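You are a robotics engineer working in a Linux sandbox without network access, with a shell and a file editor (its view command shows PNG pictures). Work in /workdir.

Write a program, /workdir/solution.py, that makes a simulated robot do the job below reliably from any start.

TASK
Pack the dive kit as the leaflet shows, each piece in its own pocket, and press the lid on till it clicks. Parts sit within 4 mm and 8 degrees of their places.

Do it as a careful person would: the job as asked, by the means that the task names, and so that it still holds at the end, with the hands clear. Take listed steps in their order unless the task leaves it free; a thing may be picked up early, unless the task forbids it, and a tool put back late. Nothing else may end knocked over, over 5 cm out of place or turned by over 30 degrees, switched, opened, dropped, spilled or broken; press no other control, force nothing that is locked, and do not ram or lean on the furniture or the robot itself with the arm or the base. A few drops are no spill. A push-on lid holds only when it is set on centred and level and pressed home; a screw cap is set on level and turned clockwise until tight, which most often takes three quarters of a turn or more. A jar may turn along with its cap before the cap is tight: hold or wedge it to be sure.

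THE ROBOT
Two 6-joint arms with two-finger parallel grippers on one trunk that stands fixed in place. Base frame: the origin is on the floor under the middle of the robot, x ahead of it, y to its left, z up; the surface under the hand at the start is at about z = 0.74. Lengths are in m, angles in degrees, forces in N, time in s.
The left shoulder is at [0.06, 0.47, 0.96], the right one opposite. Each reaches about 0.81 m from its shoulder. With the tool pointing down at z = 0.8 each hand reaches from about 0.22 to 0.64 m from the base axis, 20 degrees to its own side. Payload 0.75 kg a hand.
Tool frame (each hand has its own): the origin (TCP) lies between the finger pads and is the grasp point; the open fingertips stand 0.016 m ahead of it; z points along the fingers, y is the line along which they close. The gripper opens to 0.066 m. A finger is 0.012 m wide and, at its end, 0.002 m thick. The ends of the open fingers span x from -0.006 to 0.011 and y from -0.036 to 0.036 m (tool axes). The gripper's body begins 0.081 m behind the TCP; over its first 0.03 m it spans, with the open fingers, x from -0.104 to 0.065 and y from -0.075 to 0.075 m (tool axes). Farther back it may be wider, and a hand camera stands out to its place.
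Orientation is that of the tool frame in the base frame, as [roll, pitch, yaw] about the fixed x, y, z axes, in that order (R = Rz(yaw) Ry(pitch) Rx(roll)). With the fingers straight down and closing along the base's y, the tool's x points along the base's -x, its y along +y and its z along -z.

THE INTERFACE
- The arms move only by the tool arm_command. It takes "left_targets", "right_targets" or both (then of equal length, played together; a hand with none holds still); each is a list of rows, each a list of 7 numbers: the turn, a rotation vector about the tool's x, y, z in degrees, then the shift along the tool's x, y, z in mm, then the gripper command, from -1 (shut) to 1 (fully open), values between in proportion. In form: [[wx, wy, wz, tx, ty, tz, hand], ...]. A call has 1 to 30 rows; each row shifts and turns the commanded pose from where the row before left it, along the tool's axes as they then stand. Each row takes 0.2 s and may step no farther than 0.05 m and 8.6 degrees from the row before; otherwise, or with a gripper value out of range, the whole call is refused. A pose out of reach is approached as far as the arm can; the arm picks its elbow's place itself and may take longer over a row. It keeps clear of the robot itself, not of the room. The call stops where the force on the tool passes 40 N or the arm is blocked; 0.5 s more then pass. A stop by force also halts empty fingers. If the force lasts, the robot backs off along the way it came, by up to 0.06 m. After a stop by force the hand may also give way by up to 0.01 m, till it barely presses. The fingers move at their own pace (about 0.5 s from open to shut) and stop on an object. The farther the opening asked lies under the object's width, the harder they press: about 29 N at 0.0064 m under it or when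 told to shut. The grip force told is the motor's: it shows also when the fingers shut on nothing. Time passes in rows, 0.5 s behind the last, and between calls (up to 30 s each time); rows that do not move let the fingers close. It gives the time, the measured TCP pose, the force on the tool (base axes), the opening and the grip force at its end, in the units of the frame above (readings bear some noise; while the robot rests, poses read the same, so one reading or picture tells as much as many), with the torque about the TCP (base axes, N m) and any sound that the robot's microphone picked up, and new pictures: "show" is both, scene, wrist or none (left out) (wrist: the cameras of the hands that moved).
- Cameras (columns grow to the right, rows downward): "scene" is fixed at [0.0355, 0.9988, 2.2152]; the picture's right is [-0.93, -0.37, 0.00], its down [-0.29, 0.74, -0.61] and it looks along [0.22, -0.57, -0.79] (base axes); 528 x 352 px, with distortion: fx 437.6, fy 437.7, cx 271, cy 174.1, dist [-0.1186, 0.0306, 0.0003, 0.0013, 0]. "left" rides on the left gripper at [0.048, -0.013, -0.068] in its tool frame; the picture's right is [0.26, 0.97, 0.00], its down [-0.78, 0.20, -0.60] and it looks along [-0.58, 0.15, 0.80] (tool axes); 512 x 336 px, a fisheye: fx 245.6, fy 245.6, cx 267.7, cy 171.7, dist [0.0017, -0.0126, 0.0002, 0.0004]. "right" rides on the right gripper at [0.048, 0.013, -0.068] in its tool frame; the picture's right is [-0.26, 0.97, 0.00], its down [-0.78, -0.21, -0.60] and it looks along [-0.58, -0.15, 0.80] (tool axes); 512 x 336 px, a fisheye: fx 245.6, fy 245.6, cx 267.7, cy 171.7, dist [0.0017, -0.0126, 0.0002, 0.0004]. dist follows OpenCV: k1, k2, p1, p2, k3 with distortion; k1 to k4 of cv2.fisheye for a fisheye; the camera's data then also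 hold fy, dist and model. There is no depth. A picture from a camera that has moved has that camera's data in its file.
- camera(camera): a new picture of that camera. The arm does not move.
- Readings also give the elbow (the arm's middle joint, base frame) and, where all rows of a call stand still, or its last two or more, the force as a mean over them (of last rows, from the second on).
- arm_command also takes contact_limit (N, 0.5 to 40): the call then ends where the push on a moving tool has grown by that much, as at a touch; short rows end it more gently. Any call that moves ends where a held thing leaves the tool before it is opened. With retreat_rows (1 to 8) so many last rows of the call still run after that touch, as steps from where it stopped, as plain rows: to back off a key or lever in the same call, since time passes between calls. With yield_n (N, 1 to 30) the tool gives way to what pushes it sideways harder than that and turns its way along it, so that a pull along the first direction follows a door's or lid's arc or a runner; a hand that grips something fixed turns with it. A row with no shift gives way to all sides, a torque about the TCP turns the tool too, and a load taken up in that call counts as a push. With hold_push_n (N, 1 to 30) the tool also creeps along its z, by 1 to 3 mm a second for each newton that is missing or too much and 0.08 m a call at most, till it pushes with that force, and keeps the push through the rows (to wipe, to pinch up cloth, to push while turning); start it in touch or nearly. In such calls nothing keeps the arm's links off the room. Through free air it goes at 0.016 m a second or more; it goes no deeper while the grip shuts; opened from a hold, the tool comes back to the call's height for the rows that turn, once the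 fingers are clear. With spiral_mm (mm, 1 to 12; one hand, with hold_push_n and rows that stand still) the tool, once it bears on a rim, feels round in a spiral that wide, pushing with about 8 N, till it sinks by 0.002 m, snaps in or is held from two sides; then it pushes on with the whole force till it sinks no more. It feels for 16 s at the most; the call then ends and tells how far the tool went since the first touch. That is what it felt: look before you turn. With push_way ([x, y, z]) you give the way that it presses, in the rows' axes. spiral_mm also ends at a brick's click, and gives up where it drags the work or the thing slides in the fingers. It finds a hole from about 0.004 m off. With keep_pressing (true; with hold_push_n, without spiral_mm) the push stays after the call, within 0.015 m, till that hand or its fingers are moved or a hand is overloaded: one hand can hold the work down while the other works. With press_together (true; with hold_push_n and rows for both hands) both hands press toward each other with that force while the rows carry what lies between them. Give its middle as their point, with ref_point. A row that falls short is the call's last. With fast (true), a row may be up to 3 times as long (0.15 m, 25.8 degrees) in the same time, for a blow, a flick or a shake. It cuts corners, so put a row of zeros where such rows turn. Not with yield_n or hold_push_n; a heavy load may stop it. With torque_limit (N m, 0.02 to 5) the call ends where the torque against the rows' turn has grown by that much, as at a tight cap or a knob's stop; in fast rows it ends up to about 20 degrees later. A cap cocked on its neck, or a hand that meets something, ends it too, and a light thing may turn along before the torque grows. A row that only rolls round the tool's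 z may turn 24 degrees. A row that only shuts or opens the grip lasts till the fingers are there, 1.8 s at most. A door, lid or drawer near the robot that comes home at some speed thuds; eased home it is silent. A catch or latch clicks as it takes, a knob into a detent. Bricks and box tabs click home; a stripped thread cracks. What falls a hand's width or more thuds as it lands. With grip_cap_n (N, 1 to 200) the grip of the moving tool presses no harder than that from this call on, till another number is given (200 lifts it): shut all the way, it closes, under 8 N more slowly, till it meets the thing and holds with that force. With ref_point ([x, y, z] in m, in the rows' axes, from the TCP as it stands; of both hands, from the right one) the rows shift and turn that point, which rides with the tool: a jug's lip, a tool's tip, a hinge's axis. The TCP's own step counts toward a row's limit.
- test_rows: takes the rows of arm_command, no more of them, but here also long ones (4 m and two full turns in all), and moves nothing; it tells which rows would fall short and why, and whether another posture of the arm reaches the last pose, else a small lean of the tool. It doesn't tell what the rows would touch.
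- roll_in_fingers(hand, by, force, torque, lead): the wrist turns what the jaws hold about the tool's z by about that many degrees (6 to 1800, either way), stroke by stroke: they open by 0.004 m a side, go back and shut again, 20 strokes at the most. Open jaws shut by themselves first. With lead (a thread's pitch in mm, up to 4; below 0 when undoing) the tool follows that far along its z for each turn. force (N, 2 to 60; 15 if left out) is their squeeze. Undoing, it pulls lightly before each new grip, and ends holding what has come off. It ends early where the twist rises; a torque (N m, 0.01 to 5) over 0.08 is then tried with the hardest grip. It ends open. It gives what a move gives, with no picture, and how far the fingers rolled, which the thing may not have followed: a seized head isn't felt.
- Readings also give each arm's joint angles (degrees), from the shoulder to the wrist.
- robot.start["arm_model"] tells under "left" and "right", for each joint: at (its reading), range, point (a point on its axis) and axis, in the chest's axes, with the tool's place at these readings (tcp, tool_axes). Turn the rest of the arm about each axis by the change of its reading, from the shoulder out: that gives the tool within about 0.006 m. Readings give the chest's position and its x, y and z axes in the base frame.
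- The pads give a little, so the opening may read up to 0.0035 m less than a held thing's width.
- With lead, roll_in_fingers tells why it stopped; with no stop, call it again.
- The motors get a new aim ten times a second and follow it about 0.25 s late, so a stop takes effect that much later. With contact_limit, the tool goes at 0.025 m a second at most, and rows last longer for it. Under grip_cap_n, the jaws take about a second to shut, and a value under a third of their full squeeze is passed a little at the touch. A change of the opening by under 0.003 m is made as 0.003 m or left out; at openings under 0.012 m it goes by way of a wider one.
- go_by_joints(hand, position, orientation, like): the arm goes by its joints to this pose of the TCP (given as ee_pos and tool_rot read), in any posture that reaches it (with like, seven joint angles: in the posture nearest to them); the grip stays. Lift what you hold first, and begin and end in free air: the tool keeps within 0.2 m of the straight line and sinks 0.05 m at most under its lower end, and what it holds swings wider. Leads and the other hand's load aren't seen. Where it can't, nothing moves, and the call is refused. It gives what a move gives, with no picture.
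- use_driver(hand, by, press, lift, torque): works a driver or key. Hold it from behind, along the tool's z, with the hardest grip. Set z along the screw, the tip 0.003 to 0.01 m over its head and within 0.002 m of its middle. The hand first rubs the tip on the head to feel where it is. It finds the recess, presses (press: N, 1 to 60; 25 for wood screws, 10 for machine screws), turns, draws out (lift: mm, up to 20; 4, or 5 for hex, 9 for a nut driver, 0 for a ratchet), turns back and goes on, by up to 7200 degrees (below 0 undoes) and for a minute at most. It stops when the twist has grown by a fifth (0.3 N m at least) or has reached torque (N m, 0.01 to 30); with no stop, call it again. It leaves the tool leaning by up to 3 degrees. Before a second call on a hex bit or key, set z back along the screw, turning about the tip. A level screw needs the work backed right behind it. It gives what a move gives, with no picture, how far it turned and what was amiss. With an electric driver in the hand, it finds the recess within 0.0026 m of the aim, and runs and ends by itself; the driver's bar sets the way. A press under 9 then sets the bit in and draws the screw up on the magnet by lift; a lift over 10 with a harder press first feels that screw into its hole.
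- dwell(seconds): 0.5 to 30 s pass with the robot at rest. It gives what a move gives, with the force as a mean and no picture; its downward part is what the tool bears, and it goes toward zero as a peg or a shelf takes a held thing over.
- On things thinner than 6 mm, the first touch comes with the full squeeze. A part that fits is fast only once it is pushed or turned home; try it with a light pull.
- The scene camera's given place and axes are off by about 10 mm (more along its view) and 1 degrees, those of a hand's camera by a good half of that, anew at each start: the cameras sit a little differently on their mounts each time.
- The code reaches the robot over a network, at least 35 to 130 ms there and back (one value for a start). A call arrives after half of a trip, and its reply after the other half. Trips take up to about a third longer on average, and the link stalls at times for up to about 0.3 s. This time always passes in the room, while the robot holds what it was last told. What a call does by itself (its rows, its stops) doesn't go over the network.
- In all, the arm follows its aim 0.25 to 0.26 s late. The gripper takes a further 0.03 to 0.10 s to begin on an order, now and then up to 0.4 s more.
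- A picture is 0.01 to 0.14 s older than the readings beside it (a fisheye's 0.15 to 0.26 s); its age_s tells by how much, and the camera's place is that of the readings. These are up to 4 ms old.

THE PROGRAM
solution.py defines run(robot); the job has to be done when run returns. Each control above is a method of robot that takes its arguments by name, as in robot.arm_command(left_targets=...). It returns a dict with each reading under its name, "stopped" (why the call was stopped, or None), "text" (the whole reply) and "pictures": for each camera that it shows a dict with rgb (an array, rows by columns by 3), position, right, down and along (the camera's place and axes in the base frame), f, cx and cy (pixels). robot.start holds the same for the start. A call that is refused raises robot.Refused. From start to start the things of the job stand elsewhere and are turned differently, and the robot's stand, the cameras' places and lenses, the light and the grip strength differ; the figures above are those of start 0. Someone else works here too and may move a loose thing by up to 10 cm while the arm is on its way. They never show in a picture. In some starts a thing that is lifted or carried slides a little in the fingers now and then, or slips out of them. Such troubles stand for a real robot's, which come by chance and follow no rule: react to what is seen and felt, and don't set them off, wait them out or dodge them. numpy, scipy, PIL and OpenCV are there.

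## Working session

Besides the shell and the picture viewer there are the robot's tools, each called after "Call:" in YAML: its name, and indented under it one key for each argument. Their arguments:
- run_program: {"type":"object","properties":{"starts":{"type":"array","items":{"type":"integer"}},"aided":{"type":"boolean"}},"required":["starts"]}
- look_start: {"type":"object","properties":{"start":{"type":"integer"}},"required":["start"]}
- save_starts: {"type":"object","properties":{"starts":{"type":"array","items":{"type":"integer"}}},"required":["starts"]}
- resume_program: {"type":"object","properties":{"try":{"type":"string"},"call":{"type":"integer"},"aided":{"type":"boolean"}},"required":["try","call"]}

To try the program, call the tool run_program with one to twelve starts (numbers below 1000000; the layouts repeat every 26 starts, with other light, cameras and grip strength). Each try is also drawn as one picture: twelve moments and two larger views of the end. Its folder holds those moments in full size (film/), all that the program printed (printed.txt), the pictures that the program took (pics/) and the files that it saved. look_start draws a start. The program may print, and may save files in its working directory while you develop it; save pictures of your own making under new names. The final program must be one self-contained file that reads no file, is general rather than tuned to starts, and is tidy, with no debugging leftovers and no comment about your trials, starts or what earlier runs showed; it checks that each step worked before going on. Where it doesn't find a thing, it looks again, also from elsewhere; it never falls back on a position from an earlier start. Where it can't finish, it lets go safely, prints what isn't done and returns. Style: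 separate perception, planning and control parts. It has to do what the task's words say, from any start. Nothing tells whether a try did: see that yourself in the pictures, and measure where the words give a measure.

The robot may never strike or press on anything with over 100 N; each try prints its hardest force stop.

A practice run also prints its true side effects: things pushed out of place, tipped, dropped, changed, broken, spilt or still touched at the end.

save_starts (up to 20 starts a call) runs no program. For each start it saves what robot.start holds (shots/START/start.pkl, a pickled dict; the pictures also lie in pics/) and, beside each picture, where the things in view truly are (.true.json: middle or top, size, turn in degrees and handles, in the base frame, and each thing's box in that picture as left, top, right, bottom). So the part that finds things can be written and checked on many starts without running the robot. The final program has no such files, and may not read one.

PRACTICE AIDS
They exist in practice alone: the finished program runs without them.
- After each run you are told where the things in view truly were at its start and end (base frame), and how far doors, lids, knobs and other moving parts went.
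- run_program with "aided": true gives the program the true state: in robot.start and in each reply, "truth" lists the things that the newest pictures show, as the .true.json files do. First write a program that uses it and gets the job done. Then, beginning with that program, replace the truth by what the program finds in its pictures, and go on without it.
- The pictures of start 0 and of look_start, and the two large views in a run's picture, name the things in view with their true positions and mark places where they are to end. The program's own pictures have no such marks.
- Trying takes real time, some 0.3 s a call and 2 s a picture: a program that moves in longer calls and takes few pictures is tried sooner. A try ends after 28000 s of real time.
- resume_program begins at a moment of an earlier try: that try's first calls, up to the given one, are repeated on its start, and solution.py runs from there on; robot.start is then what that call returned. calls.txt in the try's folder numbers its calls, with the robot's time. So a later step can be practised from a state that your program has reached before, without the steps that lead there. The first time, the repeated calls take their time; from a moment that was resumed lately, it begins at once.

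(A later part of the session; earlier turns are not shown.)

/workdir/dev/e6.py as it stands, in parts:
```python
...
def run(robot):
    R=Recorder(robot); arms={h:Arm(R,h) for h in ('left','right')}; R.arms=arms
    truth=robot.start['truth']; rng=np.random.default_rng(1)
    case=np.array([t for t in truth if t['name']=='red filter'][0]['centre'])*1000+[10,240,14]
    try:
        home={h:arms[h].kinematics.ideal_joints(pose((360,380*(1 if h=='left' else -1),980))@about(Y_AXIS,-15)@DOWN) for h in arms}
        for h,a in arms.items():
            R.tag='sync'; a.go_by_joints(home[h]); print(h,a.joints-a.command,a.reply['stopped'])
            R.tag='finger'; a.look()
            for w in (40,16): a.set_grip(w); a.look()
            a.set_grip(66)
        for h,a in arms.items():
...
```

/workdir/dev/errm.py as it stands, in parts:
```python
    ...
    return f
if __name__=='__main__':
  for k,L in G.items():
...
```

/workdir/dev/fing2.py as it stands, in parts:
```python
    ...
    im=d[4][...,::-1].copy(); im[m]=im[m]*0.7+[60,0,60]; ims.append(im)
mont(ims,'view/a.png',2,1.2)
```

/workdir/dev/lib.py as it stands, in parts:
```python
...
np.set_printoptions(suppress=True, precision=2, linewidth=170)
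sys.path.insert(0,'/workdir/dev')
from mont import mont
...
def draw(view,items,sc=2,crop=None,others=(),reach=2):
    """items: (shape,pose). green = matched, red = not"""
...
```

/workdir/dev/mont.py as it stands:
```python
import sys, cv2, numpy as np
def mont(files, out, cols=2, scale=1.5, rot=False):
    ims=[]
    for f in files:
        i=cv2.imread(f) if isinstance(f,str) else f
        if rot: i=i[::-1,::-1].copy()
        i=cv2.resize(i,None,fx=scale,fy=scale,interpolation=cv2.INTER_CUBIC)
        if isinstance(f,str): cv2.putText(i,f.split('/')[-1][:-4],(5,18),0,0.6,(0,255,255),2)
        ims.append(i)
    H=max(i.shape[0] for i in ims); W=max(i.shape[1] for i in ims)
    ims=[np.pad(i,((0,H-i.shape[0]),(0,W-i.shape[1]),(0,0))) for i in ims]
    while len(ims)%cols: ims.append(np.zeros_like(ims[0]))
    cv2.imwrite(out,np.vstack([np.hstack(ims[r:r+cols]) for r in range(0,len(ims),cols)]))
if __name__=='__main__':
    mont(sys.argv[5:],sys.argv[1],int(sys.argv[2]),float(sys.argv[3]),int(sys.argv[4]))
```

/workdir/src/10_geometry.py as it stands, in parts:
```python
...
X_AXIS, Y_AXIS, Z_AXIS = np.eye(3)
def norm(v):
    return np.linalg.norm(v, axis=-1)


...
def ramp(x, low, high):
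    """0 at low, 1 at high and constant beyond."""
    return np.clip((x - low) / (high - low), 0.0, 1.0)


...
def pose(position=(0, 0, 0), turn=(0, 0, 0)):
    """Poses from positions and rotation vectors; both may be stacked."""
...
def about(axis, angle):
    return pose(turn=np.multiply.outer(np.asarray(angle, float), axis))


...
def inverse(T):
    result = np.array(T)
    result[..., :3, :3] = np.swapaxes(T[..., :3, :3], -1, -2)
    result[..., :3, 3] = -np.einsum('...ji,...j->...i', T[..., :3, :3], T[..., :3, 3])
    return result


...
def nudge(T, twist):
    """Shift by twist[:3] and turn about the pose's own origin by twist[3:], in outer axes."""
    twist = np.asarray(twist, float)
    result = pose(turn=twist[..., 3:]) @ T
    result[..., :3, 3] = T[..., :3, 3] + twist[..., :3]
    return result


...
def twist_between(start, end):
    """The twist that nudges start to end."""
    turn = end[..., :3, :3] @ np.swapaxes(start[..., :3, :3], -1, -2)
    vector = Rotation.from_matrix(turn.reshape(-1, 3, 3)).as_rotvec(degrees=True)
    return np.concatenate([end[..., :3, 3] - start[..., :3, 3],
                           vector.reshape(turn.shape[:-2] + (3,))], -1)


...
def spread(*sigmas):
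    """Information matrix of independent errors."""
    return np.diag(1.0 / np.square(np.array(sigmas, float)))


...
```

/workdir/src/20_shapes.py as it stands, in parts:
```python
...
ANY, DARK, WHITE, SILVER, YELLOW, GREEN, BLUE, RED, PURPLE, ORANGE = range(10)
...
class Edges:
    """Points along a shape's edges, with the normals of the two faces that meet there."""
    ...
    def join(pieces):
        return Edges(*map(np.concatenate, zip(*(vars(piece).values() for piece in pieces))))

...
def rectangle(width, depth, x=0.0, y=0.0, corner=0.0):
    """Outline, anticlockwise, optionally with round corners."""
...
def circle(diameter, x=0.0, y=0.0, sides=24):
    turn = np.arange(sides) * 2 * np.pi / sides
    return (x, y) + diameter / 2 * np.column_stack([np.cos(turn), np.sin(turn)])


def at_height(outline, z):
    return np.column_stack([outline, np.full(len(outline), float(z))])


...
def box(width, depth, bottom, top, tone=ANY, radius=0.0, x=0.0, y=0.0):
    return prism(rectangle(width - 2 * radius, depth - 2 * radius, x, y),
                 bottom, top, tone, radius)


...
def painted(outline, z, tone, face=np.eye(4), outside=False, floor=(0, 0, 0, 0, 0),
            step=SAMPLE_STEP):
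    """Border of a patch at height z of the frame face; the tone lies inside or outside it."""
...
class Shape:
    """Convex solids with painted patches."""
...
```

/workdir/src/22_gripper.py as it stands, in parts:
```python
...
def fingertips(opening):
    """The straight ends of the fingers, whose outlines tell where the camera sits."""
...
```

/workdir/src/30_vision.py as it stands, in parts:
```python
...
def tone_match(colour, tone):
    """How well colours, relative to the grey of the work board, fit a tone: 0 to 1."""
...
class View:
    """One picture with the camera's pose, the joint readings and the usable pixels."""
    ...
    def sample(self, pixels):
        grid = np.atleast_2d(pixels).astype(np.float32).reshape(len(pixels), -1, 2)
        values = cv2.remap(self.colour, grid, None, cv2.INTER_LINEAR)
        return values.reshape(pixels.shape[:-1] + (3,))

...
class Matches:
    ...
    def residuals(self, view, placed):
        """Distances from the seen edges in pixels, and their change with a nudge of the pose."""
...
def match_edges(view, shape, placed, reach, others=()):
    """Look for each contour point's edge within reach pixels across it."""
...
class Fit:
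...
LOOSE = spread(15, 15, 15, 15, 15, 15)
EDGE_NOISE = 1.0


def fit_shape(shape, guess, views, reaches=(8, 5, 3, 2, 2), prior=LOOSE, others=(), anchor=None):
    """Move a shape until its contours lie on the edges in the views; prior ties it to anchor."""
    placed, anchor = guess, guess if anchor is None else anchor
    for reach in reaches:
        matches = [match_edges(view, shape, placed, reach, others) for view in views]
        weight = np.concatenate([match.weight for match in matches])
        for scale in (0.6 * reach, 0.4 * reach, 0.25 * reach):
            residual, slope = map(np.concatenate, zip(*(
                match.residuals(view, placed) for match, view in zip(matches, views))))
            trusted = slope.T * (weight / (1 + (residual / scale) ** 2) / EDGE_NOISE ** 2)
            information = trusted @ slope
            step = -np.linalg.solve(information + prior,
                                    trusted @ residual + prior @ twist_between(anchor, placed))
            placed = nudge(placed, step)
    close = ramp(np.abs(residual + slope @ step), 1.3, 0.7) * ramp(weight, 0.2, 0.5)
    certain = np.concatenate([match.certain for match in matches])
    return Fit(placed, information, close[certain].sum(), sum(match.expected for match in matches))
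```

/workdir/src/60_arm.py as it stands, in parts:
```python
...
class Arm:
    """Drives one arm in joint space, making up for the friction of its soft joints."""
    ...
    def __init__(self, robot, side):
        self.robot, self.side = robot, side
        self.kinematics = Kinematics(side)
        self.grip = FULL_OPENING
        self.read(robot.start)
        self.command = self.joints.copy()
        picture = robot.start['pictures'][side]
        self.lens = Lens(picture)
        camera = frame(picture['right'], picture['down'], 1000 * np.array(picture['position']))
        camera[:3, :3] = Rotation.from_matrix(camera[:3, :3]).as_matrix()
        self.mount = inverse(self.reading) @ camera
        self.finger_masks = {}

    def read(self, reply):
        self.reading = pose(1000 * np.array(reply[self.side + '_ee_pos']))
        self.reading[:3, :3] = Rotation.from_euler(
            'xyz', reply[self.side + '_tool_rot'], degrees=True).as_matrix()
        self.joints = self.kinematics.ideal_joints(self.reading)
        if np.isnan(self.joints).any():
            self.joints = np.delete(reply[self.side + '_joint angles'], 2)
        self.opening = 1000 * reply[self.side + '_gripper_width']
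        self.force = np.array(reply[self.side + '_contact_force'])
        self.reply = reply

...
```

View /workdir/runs/009_start0/film.png

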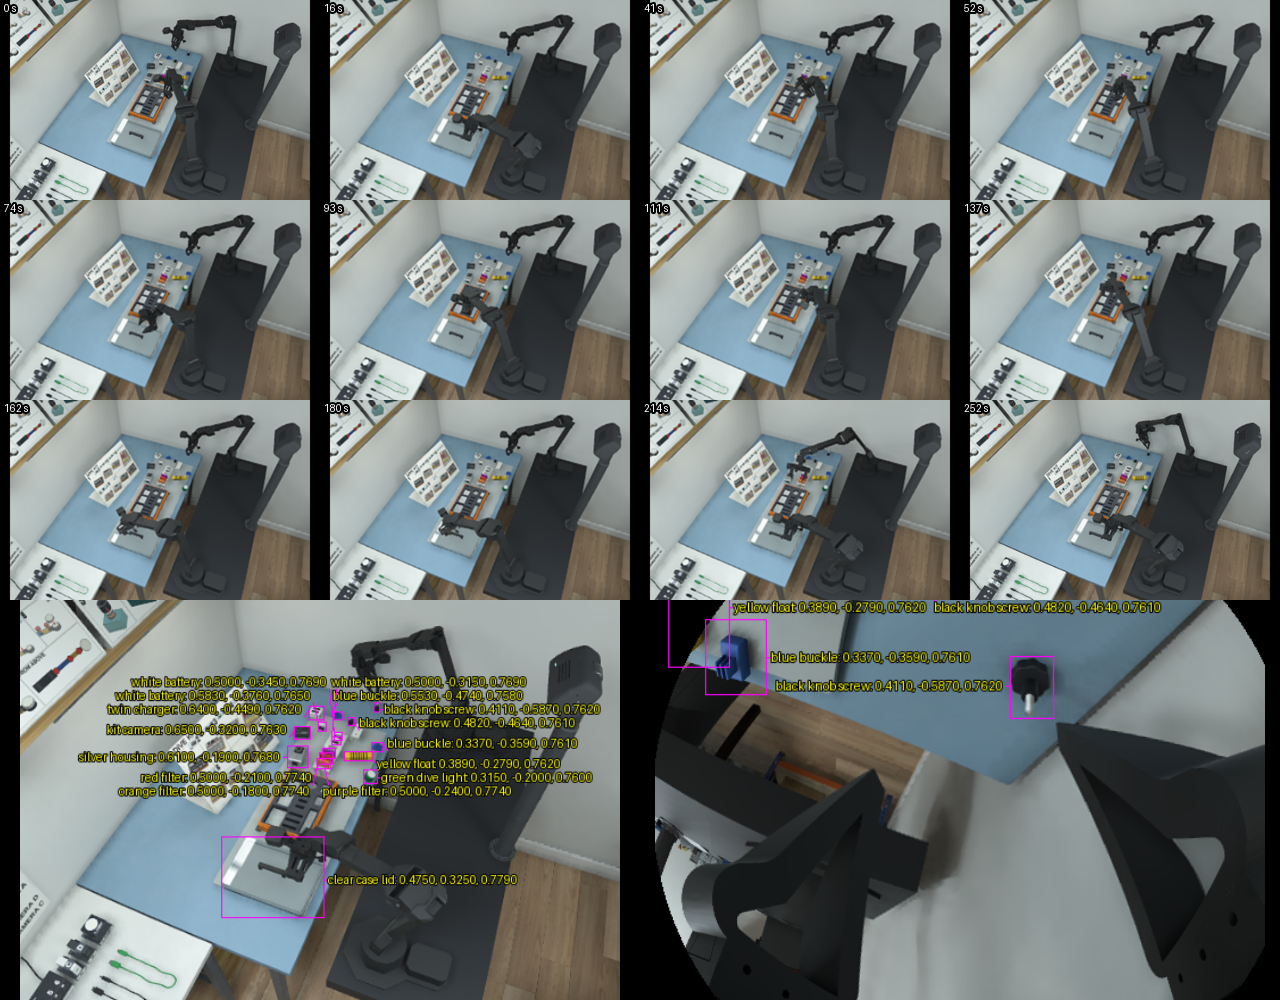

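```bash
cd /workdir && cat > src/24_things.py <<'E'


# ======================================================================
# Models: the case and the kit
# ======================================================================

TABLE_TOP = 740.0
BOARD_TOP = 748.0

# The case's frame lies on the foam: x to the right as in the leaflet, y away from the robot.
FOAM_TOP = 788.0
FOAM = rectangle(269.2, 179.6)


@dataclass(frozen=True)
class Pocket:
    x: float
    y: float
    width: float
    length: float
    depth: float
    round: bool = False

    def edges(self):
        if self.round:
            return [painted(circle(self.width, self.x, self.y), 0, DARK, outside=True, step=3)]
        outline = rectangle(self.width, self.length, self.x, self.y)
        mouth = (self.x, self.y, self.width / 2, self.length / 2, 0)
        rim = painted(outline, 0, DARK, outside=True, step=4)
        floor = painted(outline, -self.depth, DARK, outside=True, floor=mouth, step=6)
        return [rim, floor] if self.width > 20 else [rim]


POCKETS = {
    'housing': [Pocket(-88, 50, 82.7, 60.8, 22)],
    'camera': [Pocket(-4, 50, 67.7, 48.7, 14)],
    'charger': [Pocket(64, 50, 51.6, 45.6, 14)],
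    'light': [Pocket(88, -14, 41.5, 41.5, 16, True)],
    'buckle': [Pocket(x, -66, 41.6, 27.7, 11) for x in (30, 90)],
    'float': [Pocket(-68, -66, 111.7, 30.1, 15)],
    'red filter': [Pocket(-115, -14, 11.4, 53.5, 26)],
    'purple filter': [Pocket(-87, -14, 11.4, 53.5, 26)],
    'orange filter': [Pocket(-59, -14, 11.4, 53.5, 26)],
    'screw': [Pocket(118, y, 11, 11, 30, True) for y in (68, 30)],
    'battery': [Pocket(x, -14, 12.5, 33.5, 18) for x in (-22, 6, 34)],
}


def case_shape(patches):
    """The case as an obstacle, with only the given edges to look for."""
    shape = Shape([box(286, 196, BOARD_TOP - FOAM_TOP, 0)])
    shape.edges = Edges.join(patches)
    return shape


CASE_RIM = case_shape([painted(FOAM, 0, ORANGE, outside=True, step=6)])
CASE = case_shape([CASE_RIM.edges] + [edges for pockets in POCKETS.values()
                                      for pocket in pockets for edges in pocket.edges()])
E
cat > src/34_calibration.py <<'E'


# ======================================================================
# Perception: finding the case and calibrating the arms on it
# ======================================================================

def find_mount(lens, nominal, pictures):
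    """The camera's pose in the tool frame, from pictures of the fingers at known openings."""
    everywhere = np.ones(lens.size[::-1], bool)
    seen = [(View(rgb, lens, np.eye(4), everywhere), fingertips(opening)) for rgb, opening in pictures]
    anchor = tool = inverse(nominal)
    prior = spread(5, 5, 5, 0.7, 0.7, 0.7)
    for reach in (30, 20, 12, 8, 5, 3, 2):
        matches = [(match_edges(view, shape, tool, reach), view) for view, shape in seen]
        fit = adjust(matches, tool, reach, prior, anchor)
        tool = fit.pose
    return inverse(tool), fit.quality


def guess_case(view):
    """A rough pose of the case, up to half a turn, from its orange rim."""
    cell, reach = 5.0, 500.0
    centre = view.camera[:2, 3]
    steps = np.arange(-reach, reach, cell)
    grid = at_height(np.dstack(np.meshgrid(steps, steps)).reshape(-1, 2) + centre, FOAM_TOP)
    pixels = view.pixels(grid).reshape(len(steps), len(steps), 2)
    colour, usable = view.sample(pixels), view.usable(pixels)
    orange, dark = (np.float32(tone_match(colour, tone) * usable) for tone in (ORANGE, DARK))
    near = np.arange(-200, 201, cell)
    best = (0.0, None)
    for yaw in range(0, 180, 10):
        local = np.dstack(np.meshgrid(near, near)) @ about(Z_AXIS, yaw)[:2, :2]
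        outside = (np.abs(local) - CASE.high[:2]).max(-1)
        ring, inside = np.exp(-(outside / 15) ** 2), 0.1 * (outside < -20)
        score = cv2.filter2D(orange, -1, ring - 3 * inside) + cv2.filter2D(dark, -1, inside)
        row, column = np.unravel_index(score.argmax(), score.shape)
        if score.max() > best[0]:
            position = (*(centre + (steps[column], steps[row])), FOAM_TOP)
            best = (score.max(), pose(position, (0, 0, yaw)))
    return best[1]


def acquire_case(view, guess, either_way=False):
    """Fit the case in a view whose camera pose may be some degrees off."""
    rim = fit_shape(CASE_RIM, guess, [view], (45, 30, 20, 12, 7, 4), spread(40, 40, 25, 4, 4, 8))
    turns = (0, 180) if either_way else (0,)
    return max((fit_shape(CASE, rim.pose @ about(Z_AXIS, turn), [view], (6, 4, 3, 2, 2))
                for turn in turns), key=lambda fit: fit.quality)


class Sighting:
    """Where a hand's camera saw the case at given joint readings."""

    ARM_SCATTER = np.diag(np.square([0.3, 0.3, 0.3, 0.08, 0.08, 0.08]))

    def __init__(self, view, fit):
        self.joints = view.joints
        self.seen = inverse(view.camera) @ fit.pose
        covariance = np.linalg.inv(fit.information + LOOSE) + self.ARM_SCATTER
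        self.whiten = np.linalg.inv(np.linalg.cholesky(covariance))


ERROR_SIZES = np.array([3.0] * 6 + [6.0] * 3 + [0.5] * 3 + [1.0] * 3 + [0.3] * 3)


def set_errors(kinematics, errors):
    """Joint zero offsets, then the twists of the arm's stand and of the hand on its wrist."""
    shoulder = pose(kinematics.shoulder)
    kinematics.offsets = errors[:6]
    kinematics.stand = nudge(shoulder, errors[6:12]) @ inverse(shoulder)
    kinematics.flange = nudge(np.eye(4), errors[12:])


def calibrate(arms, case, case_is_free):
    """Fit each arm's errors so that all its sightings put the case at one level pose.

    Returns that pose and how far the sightings stay from it, in standard deviations.
    """
    def place(values):
        x, y, yaw = values[:3] * case_is_free
        return nudge(case, (x, y, 0, 0, 0, yaw))

    def misfits(values):
        result = []
        for arm, errors in zip(arms, values[3:].reshape(len(arms), -1)):
            set_errors(arm.kinematics, errors)
            joints, seen, whiten = (np.array([getattr(sighting, name) for sighting in arm.sightings])
                                    for name in ('joints', 'seen', 'whiten'))
            twists = twist_between(place(values), arm.kinematics.tool(joints) @ arm.mount @ seen)
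            result.append(np.einsum('nij,nj->ni', whiten, twists))
        return np.concatenate(result)

    sizes = np.concatenate([(100.0, 100.0, 20.0), np.tile(ERROR_SIZES, len(arms))])
    values = least_squares(lambda values: np.append(misfits(values), values / sizes),
                           np.zeros(len(sizes)), x_scale=sizes, loss='soft_l1', f_scale=2.0).x
    return place(values), norm(misfits(values)) / np.sqrt(6)
E
python - <<'E'
s=open('/workdir/src/30_vision.py').read()
i=s.index('def fit_shape')
s=s[:i]+'''def adjust(matches, placed, reach, prior, anchor):
    """The pose that best suits pairs of matches and their view; stray edges count ever less."""
    weight = np.concatenate([match.weight for match, _ in matches])
    for scale in (0.6 * reach, 0.4 * reach, 0.25 * reach):
        residual, slope = map(np.concatenate, zip(*(
            match.residuals(view, placed) for match, view in matches)))
        trusted = slope.T * (weight / (1 + (residual / scale) ** 2))
        information = trusted @ slope
        step = -np.linalg.solve(information + prior,
                                trusted @ residual + prior @ twist_between(anchor, placed))
        placed = nudge(placed, step)
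    close = ramp(np.abs(residual + slope @ step), 1.3, 0.7) * ramp(weight, 0.2, 0.5)
    certain = np.concatenate([match.certain for match, _ in matches])
    return Fit(placed, information, close[certain].sum(), sum(match.expected for match, _ in matches))


def fit_shape(shape, guess, views, reaches=(8, 5, 3, 2, 2), prior=LOOSE, others=(), anchor=None):
    """Move a shape until its contours lie on the edges in the views; prior ties it to anchor."""
    placed, anchor = guess, guess if anchor is None else anchor
    for reach in reaches:
        matches = [(match_edges(view, shape, placed, reach, others), view) for view in views]
        fit = adjust(matches, placed, reach, prior, anchor)
        placed = fit.pose
    return fit
'''
s=s.replace("EDGE_NOISE = 1.0\n","")
open('/workdir/src/30_vision.py','w').write(s)
s=open('/workdir/src/60_arm.py').read()
s=s.replace("        self.finger_masks = {}\n","        self.finger_masks = {}\n        self.sightings = []\n")
open('/workdir/src/60_arm.py','w').write(s)
E
cat > dev/data.py <<'E'
import sys; sys.path.insert(0,'/workdir/dev')
from lib import *
class FakeRobot:
    def __init__(s,start): s.start=start
def load(run,verbose=True):
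    """returns log, calibrated arms, case pose (gauge = truth), and a function giving the view of a log entry"""
    log=pickle.load(open(f'/workdir/runs/{run}/log.pkl','rb')); st=log[0]['reply']; arms={h:Arm(FakeRobot(st),h) for h in ('left','right')}
    red=np.array([t for t in st['truth'] if t['name']=='red filter'][0]['centre'])*1000; case=pose((red[0]+10,red[1]+240,FOAM_TOP),(0,0,-90))
    def pics(tag,h): return [l for l in log[1:] if l['tag'].startswith(tag) and h in l['reply'].get('pictures',{})]
    def view(l,h): arms[h].read(l['reply']); return arms[h].view()
    for h,a in arms.items():
        nom=a.mount; a.mount,q=find_mount(a.lens,a.mount,[(l['reply']['pictures'][h]['rgb'],l['reply'][h+'_gripper_width']*1000) for l in pics('finger',h)])
        Q=[]
        for l in pics('case',h):
            v=view(l,h); f=acquire_case(v,case); Q.append(f.quality)
            if f.quality>0.6: a.sightings.append(Sighting(v,f))
        if verbose: print(h,'mount',twist_between(nom,a.mount),round(q,2),'case',np.array(Q))
    _,m=calibrate(list(arms.values()),case,False)
    if verbose: print('misfit',m); [print(h,a.kinematics.offsets,twist_between(pose(a.kinematics.shoulder),a.kinematics.stand@pose(a.kinematics.shoulder)),twist_between(np.eye(4),a.kinematics.flange)) for h,a in arms.items()]
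    return log,arms,case,pics,view
def topview(v,z,x0=250,x1=850,y0=-750,y1=100,cell=1.0):
    X,Y=np.meshgrid(np.arange(x1,x0,-cell),np.arange(y1,y0,-cell),indexing='ij'); px=v.pixels(np.dstack([X,Y,0*X+z]).reshape(-1,3)).reshape(X.shape+(2,))
    im=cv2.remap(v.rgb[...,::-1].copy(),px.astype(np.float32),None,cv2.INTER_CUBIC); im[~v.usable(px)]=0
    for x in range(-1000,1000,50):
        r=int((x1-x)/cell); c=int((y1-x)/cell); cv2.line(im,(0,r),(12,r),(0,255,255)); cv2.line(im,(c,0),(c,12),(0,255,255))
        cv2.putText(im,str(x),(14,r+4),0,0.35,(0,0,255)); cv2.putText(im,str(x),(c-14,24),0,0.35,(0,0,255))
    return im
if __name__=='__main__':
    t=time.time(); log,arms,case,pics,view=load(sys.argv[1]); print(time.time()-t)
    print(twist_between(case,calibrate(list(arms.values()),case,True)[0])); calibrate(list(arms.values()),case,False)
    for h in arms:
        for l in pics('case',h)[:3]:
            v=view(l,h); g=guess_case(v); f=acquire_case(v,g,True); print(twist_between(case,g),twist_between(case,f.pose),round(f.quality,2))
    V=[view(l,'right') for l in pics('survey','right')]
    mont([topview(V[k],740,cell=1.3) for k in range(6)],'view/a.png',3,1)
E
time python dev/data.py 009_start0
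```

```text
left mount [ 1.63 -0.56 -5.41  0.02 -0.35  0.34] 0.97 case [0.94 0.99 0.98 0.99 0.95 0.97 0.19 0.34 0.94 0.98]
right mount [-1.8   1.92 -5.1  -0.82 -0.43 -0.16] 0.93 case [0.94 0.16 0.94 0.98 0.97 0.89 0.95 0.96 0.13 0.95]
misfit [0.35 0.44 0.23 0.38 0.53 0.44 0.49 0.35 0.44 0.48 0.38 0.46 0.58 0.51 0.76 0.54]
left [ 0.11  0.47  0.15 -0.26 -2.18  3.29] [-6.35  0.19  1.49 -0.09 -0.36 -0.  ] [ 1.38 -0.14 -0.26 -0.45  0.12 -0.03]
right [ 1.27  0.18  0.06 -3.97 -2.71  2.16] [-7.65  2.5  -0.28 -0.11 -0.26  0.03] [ 1.38  0.26 -0.1   0.4   0.37  0.02]
2.084439992904663
[ 7.35 -1.05  0.    0.    0.    0.05]
[   0.37  -14.9     0.     -0.     -0.   -170.  ] [ 0.12 -0.09  0.15  0.04  0.05  0.08] 0.85
[ 12.95   4.35   0.     0.     0.   180.  ] [-0.14  0.19  0.1  -0.01  0.08  0.02] 0.99
[-53.05  41.92   0.     0.     0.    90.  ] [-92.41  78.95  19.55  -1.58   1.75 -91.03] 0.12
[  3.91   4.73   0.     0.     0.   180.  ] [-0.16 -0.02  0.18 -0.09  0.02 -0.01] 0.94
[ 385.58 -200.13    0.      0.      0.     90.  ] [ 354.59 -190.65    2.54    3.79    4.19   90.51] 0.28
[ -5.15   3.11   0.     0.     0.   180.  ] [ 0.15  0.28 -0.13  0.04  0.09 -0.02] 0.94
real	0m4.967s
user	0m4.937s
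sys	0m0.268s
```

View /workdir/view/a.png

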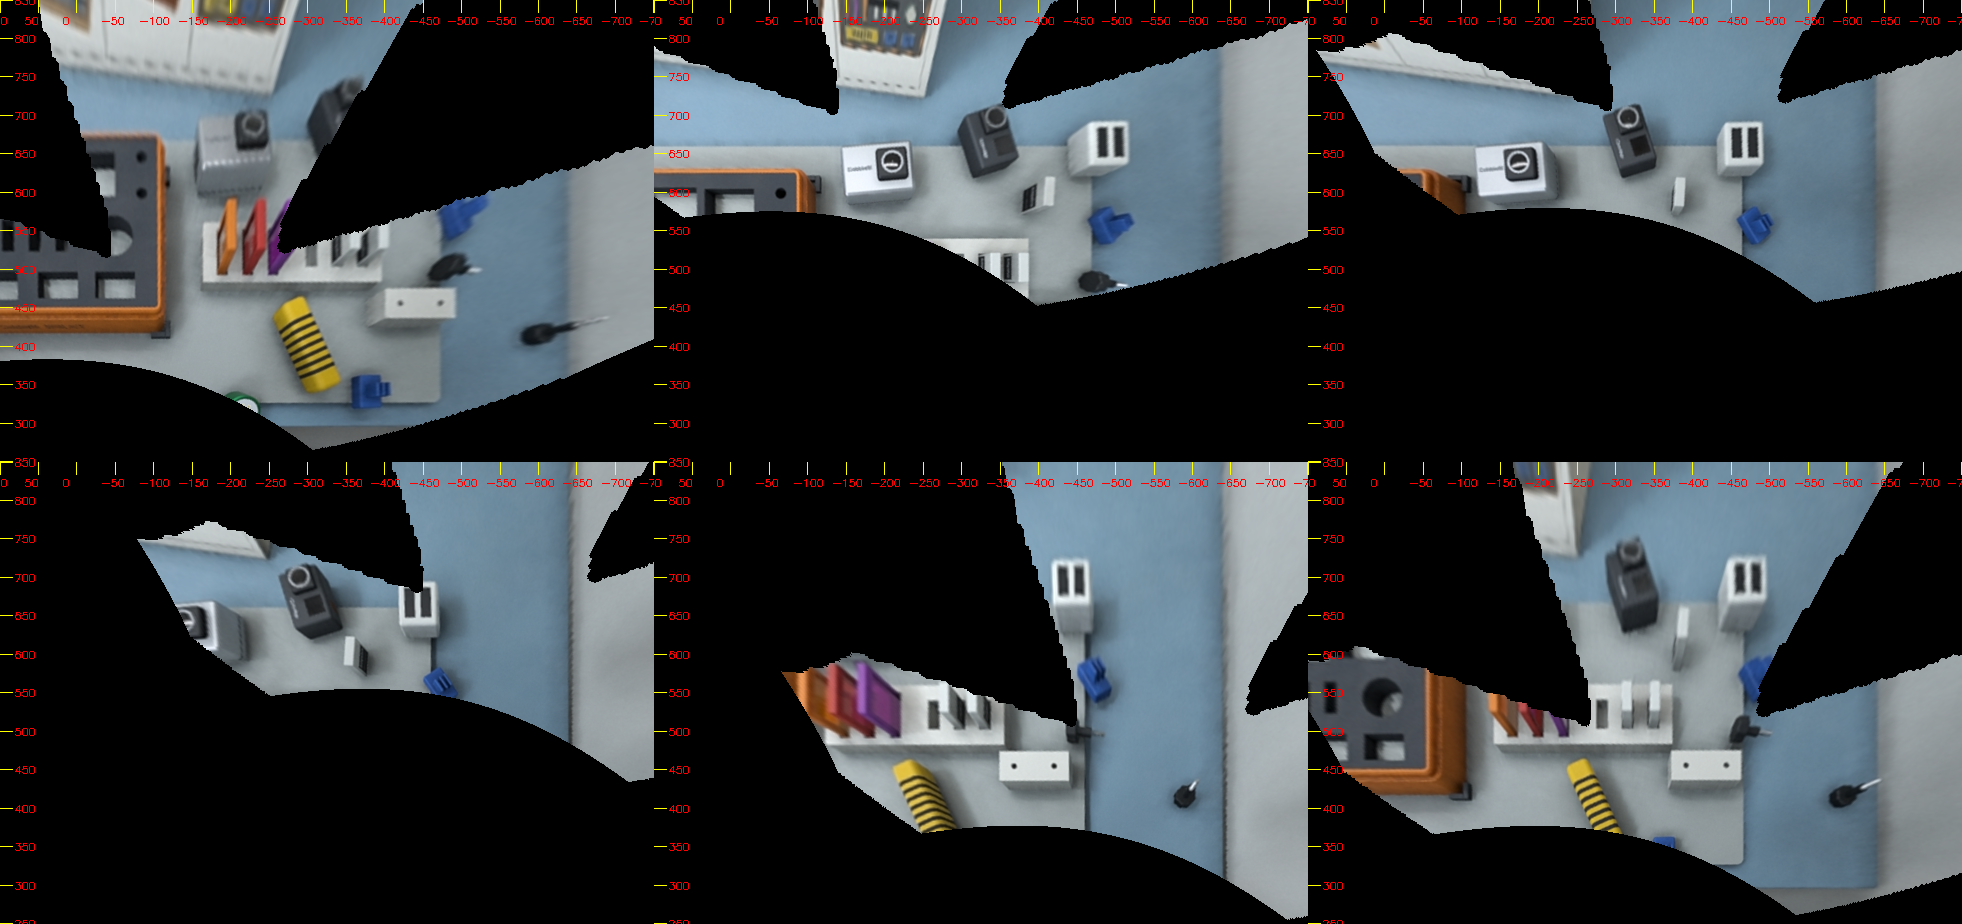

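```bash
cd /workdir && cat > dev/t5.py <<'E'
import sys; sys.path.insert(0,'dev')
from data import *
log,arms,case,pics,view=load('009_start0',0); ims=[]
for h,ks in (('left',(2,6,7)),('right',(1,8,5))):
    for k in ks:
        v=view(pics('case',h)[k],h); print(v.grey,fit_shape(CASE,case,[v],(3,2)).quality); im=draw(v,[(CASE,case)],1); m=tone_match(v.colour,ORANGE); ims.append(np.vstack([im,cv2.cvtColor((m*255).astype(np.uint8),cv2.COLOR_GRAY2BGR)[:220]]))
mont(ims,'view/a.png',3,1)
E
python dev/t5.py
```

```text
[151. 170. 174.] 0.9766524391711997
[158. 177. 181.] 0.9700841696190525
[154. 172. 176.] 0.9528952428863013
[189. 197. 200.] 0.8956588501805407
[165. 173. 175.] 0.8974465653277274
[156. 163. 167.] 0.8929326533755524
```

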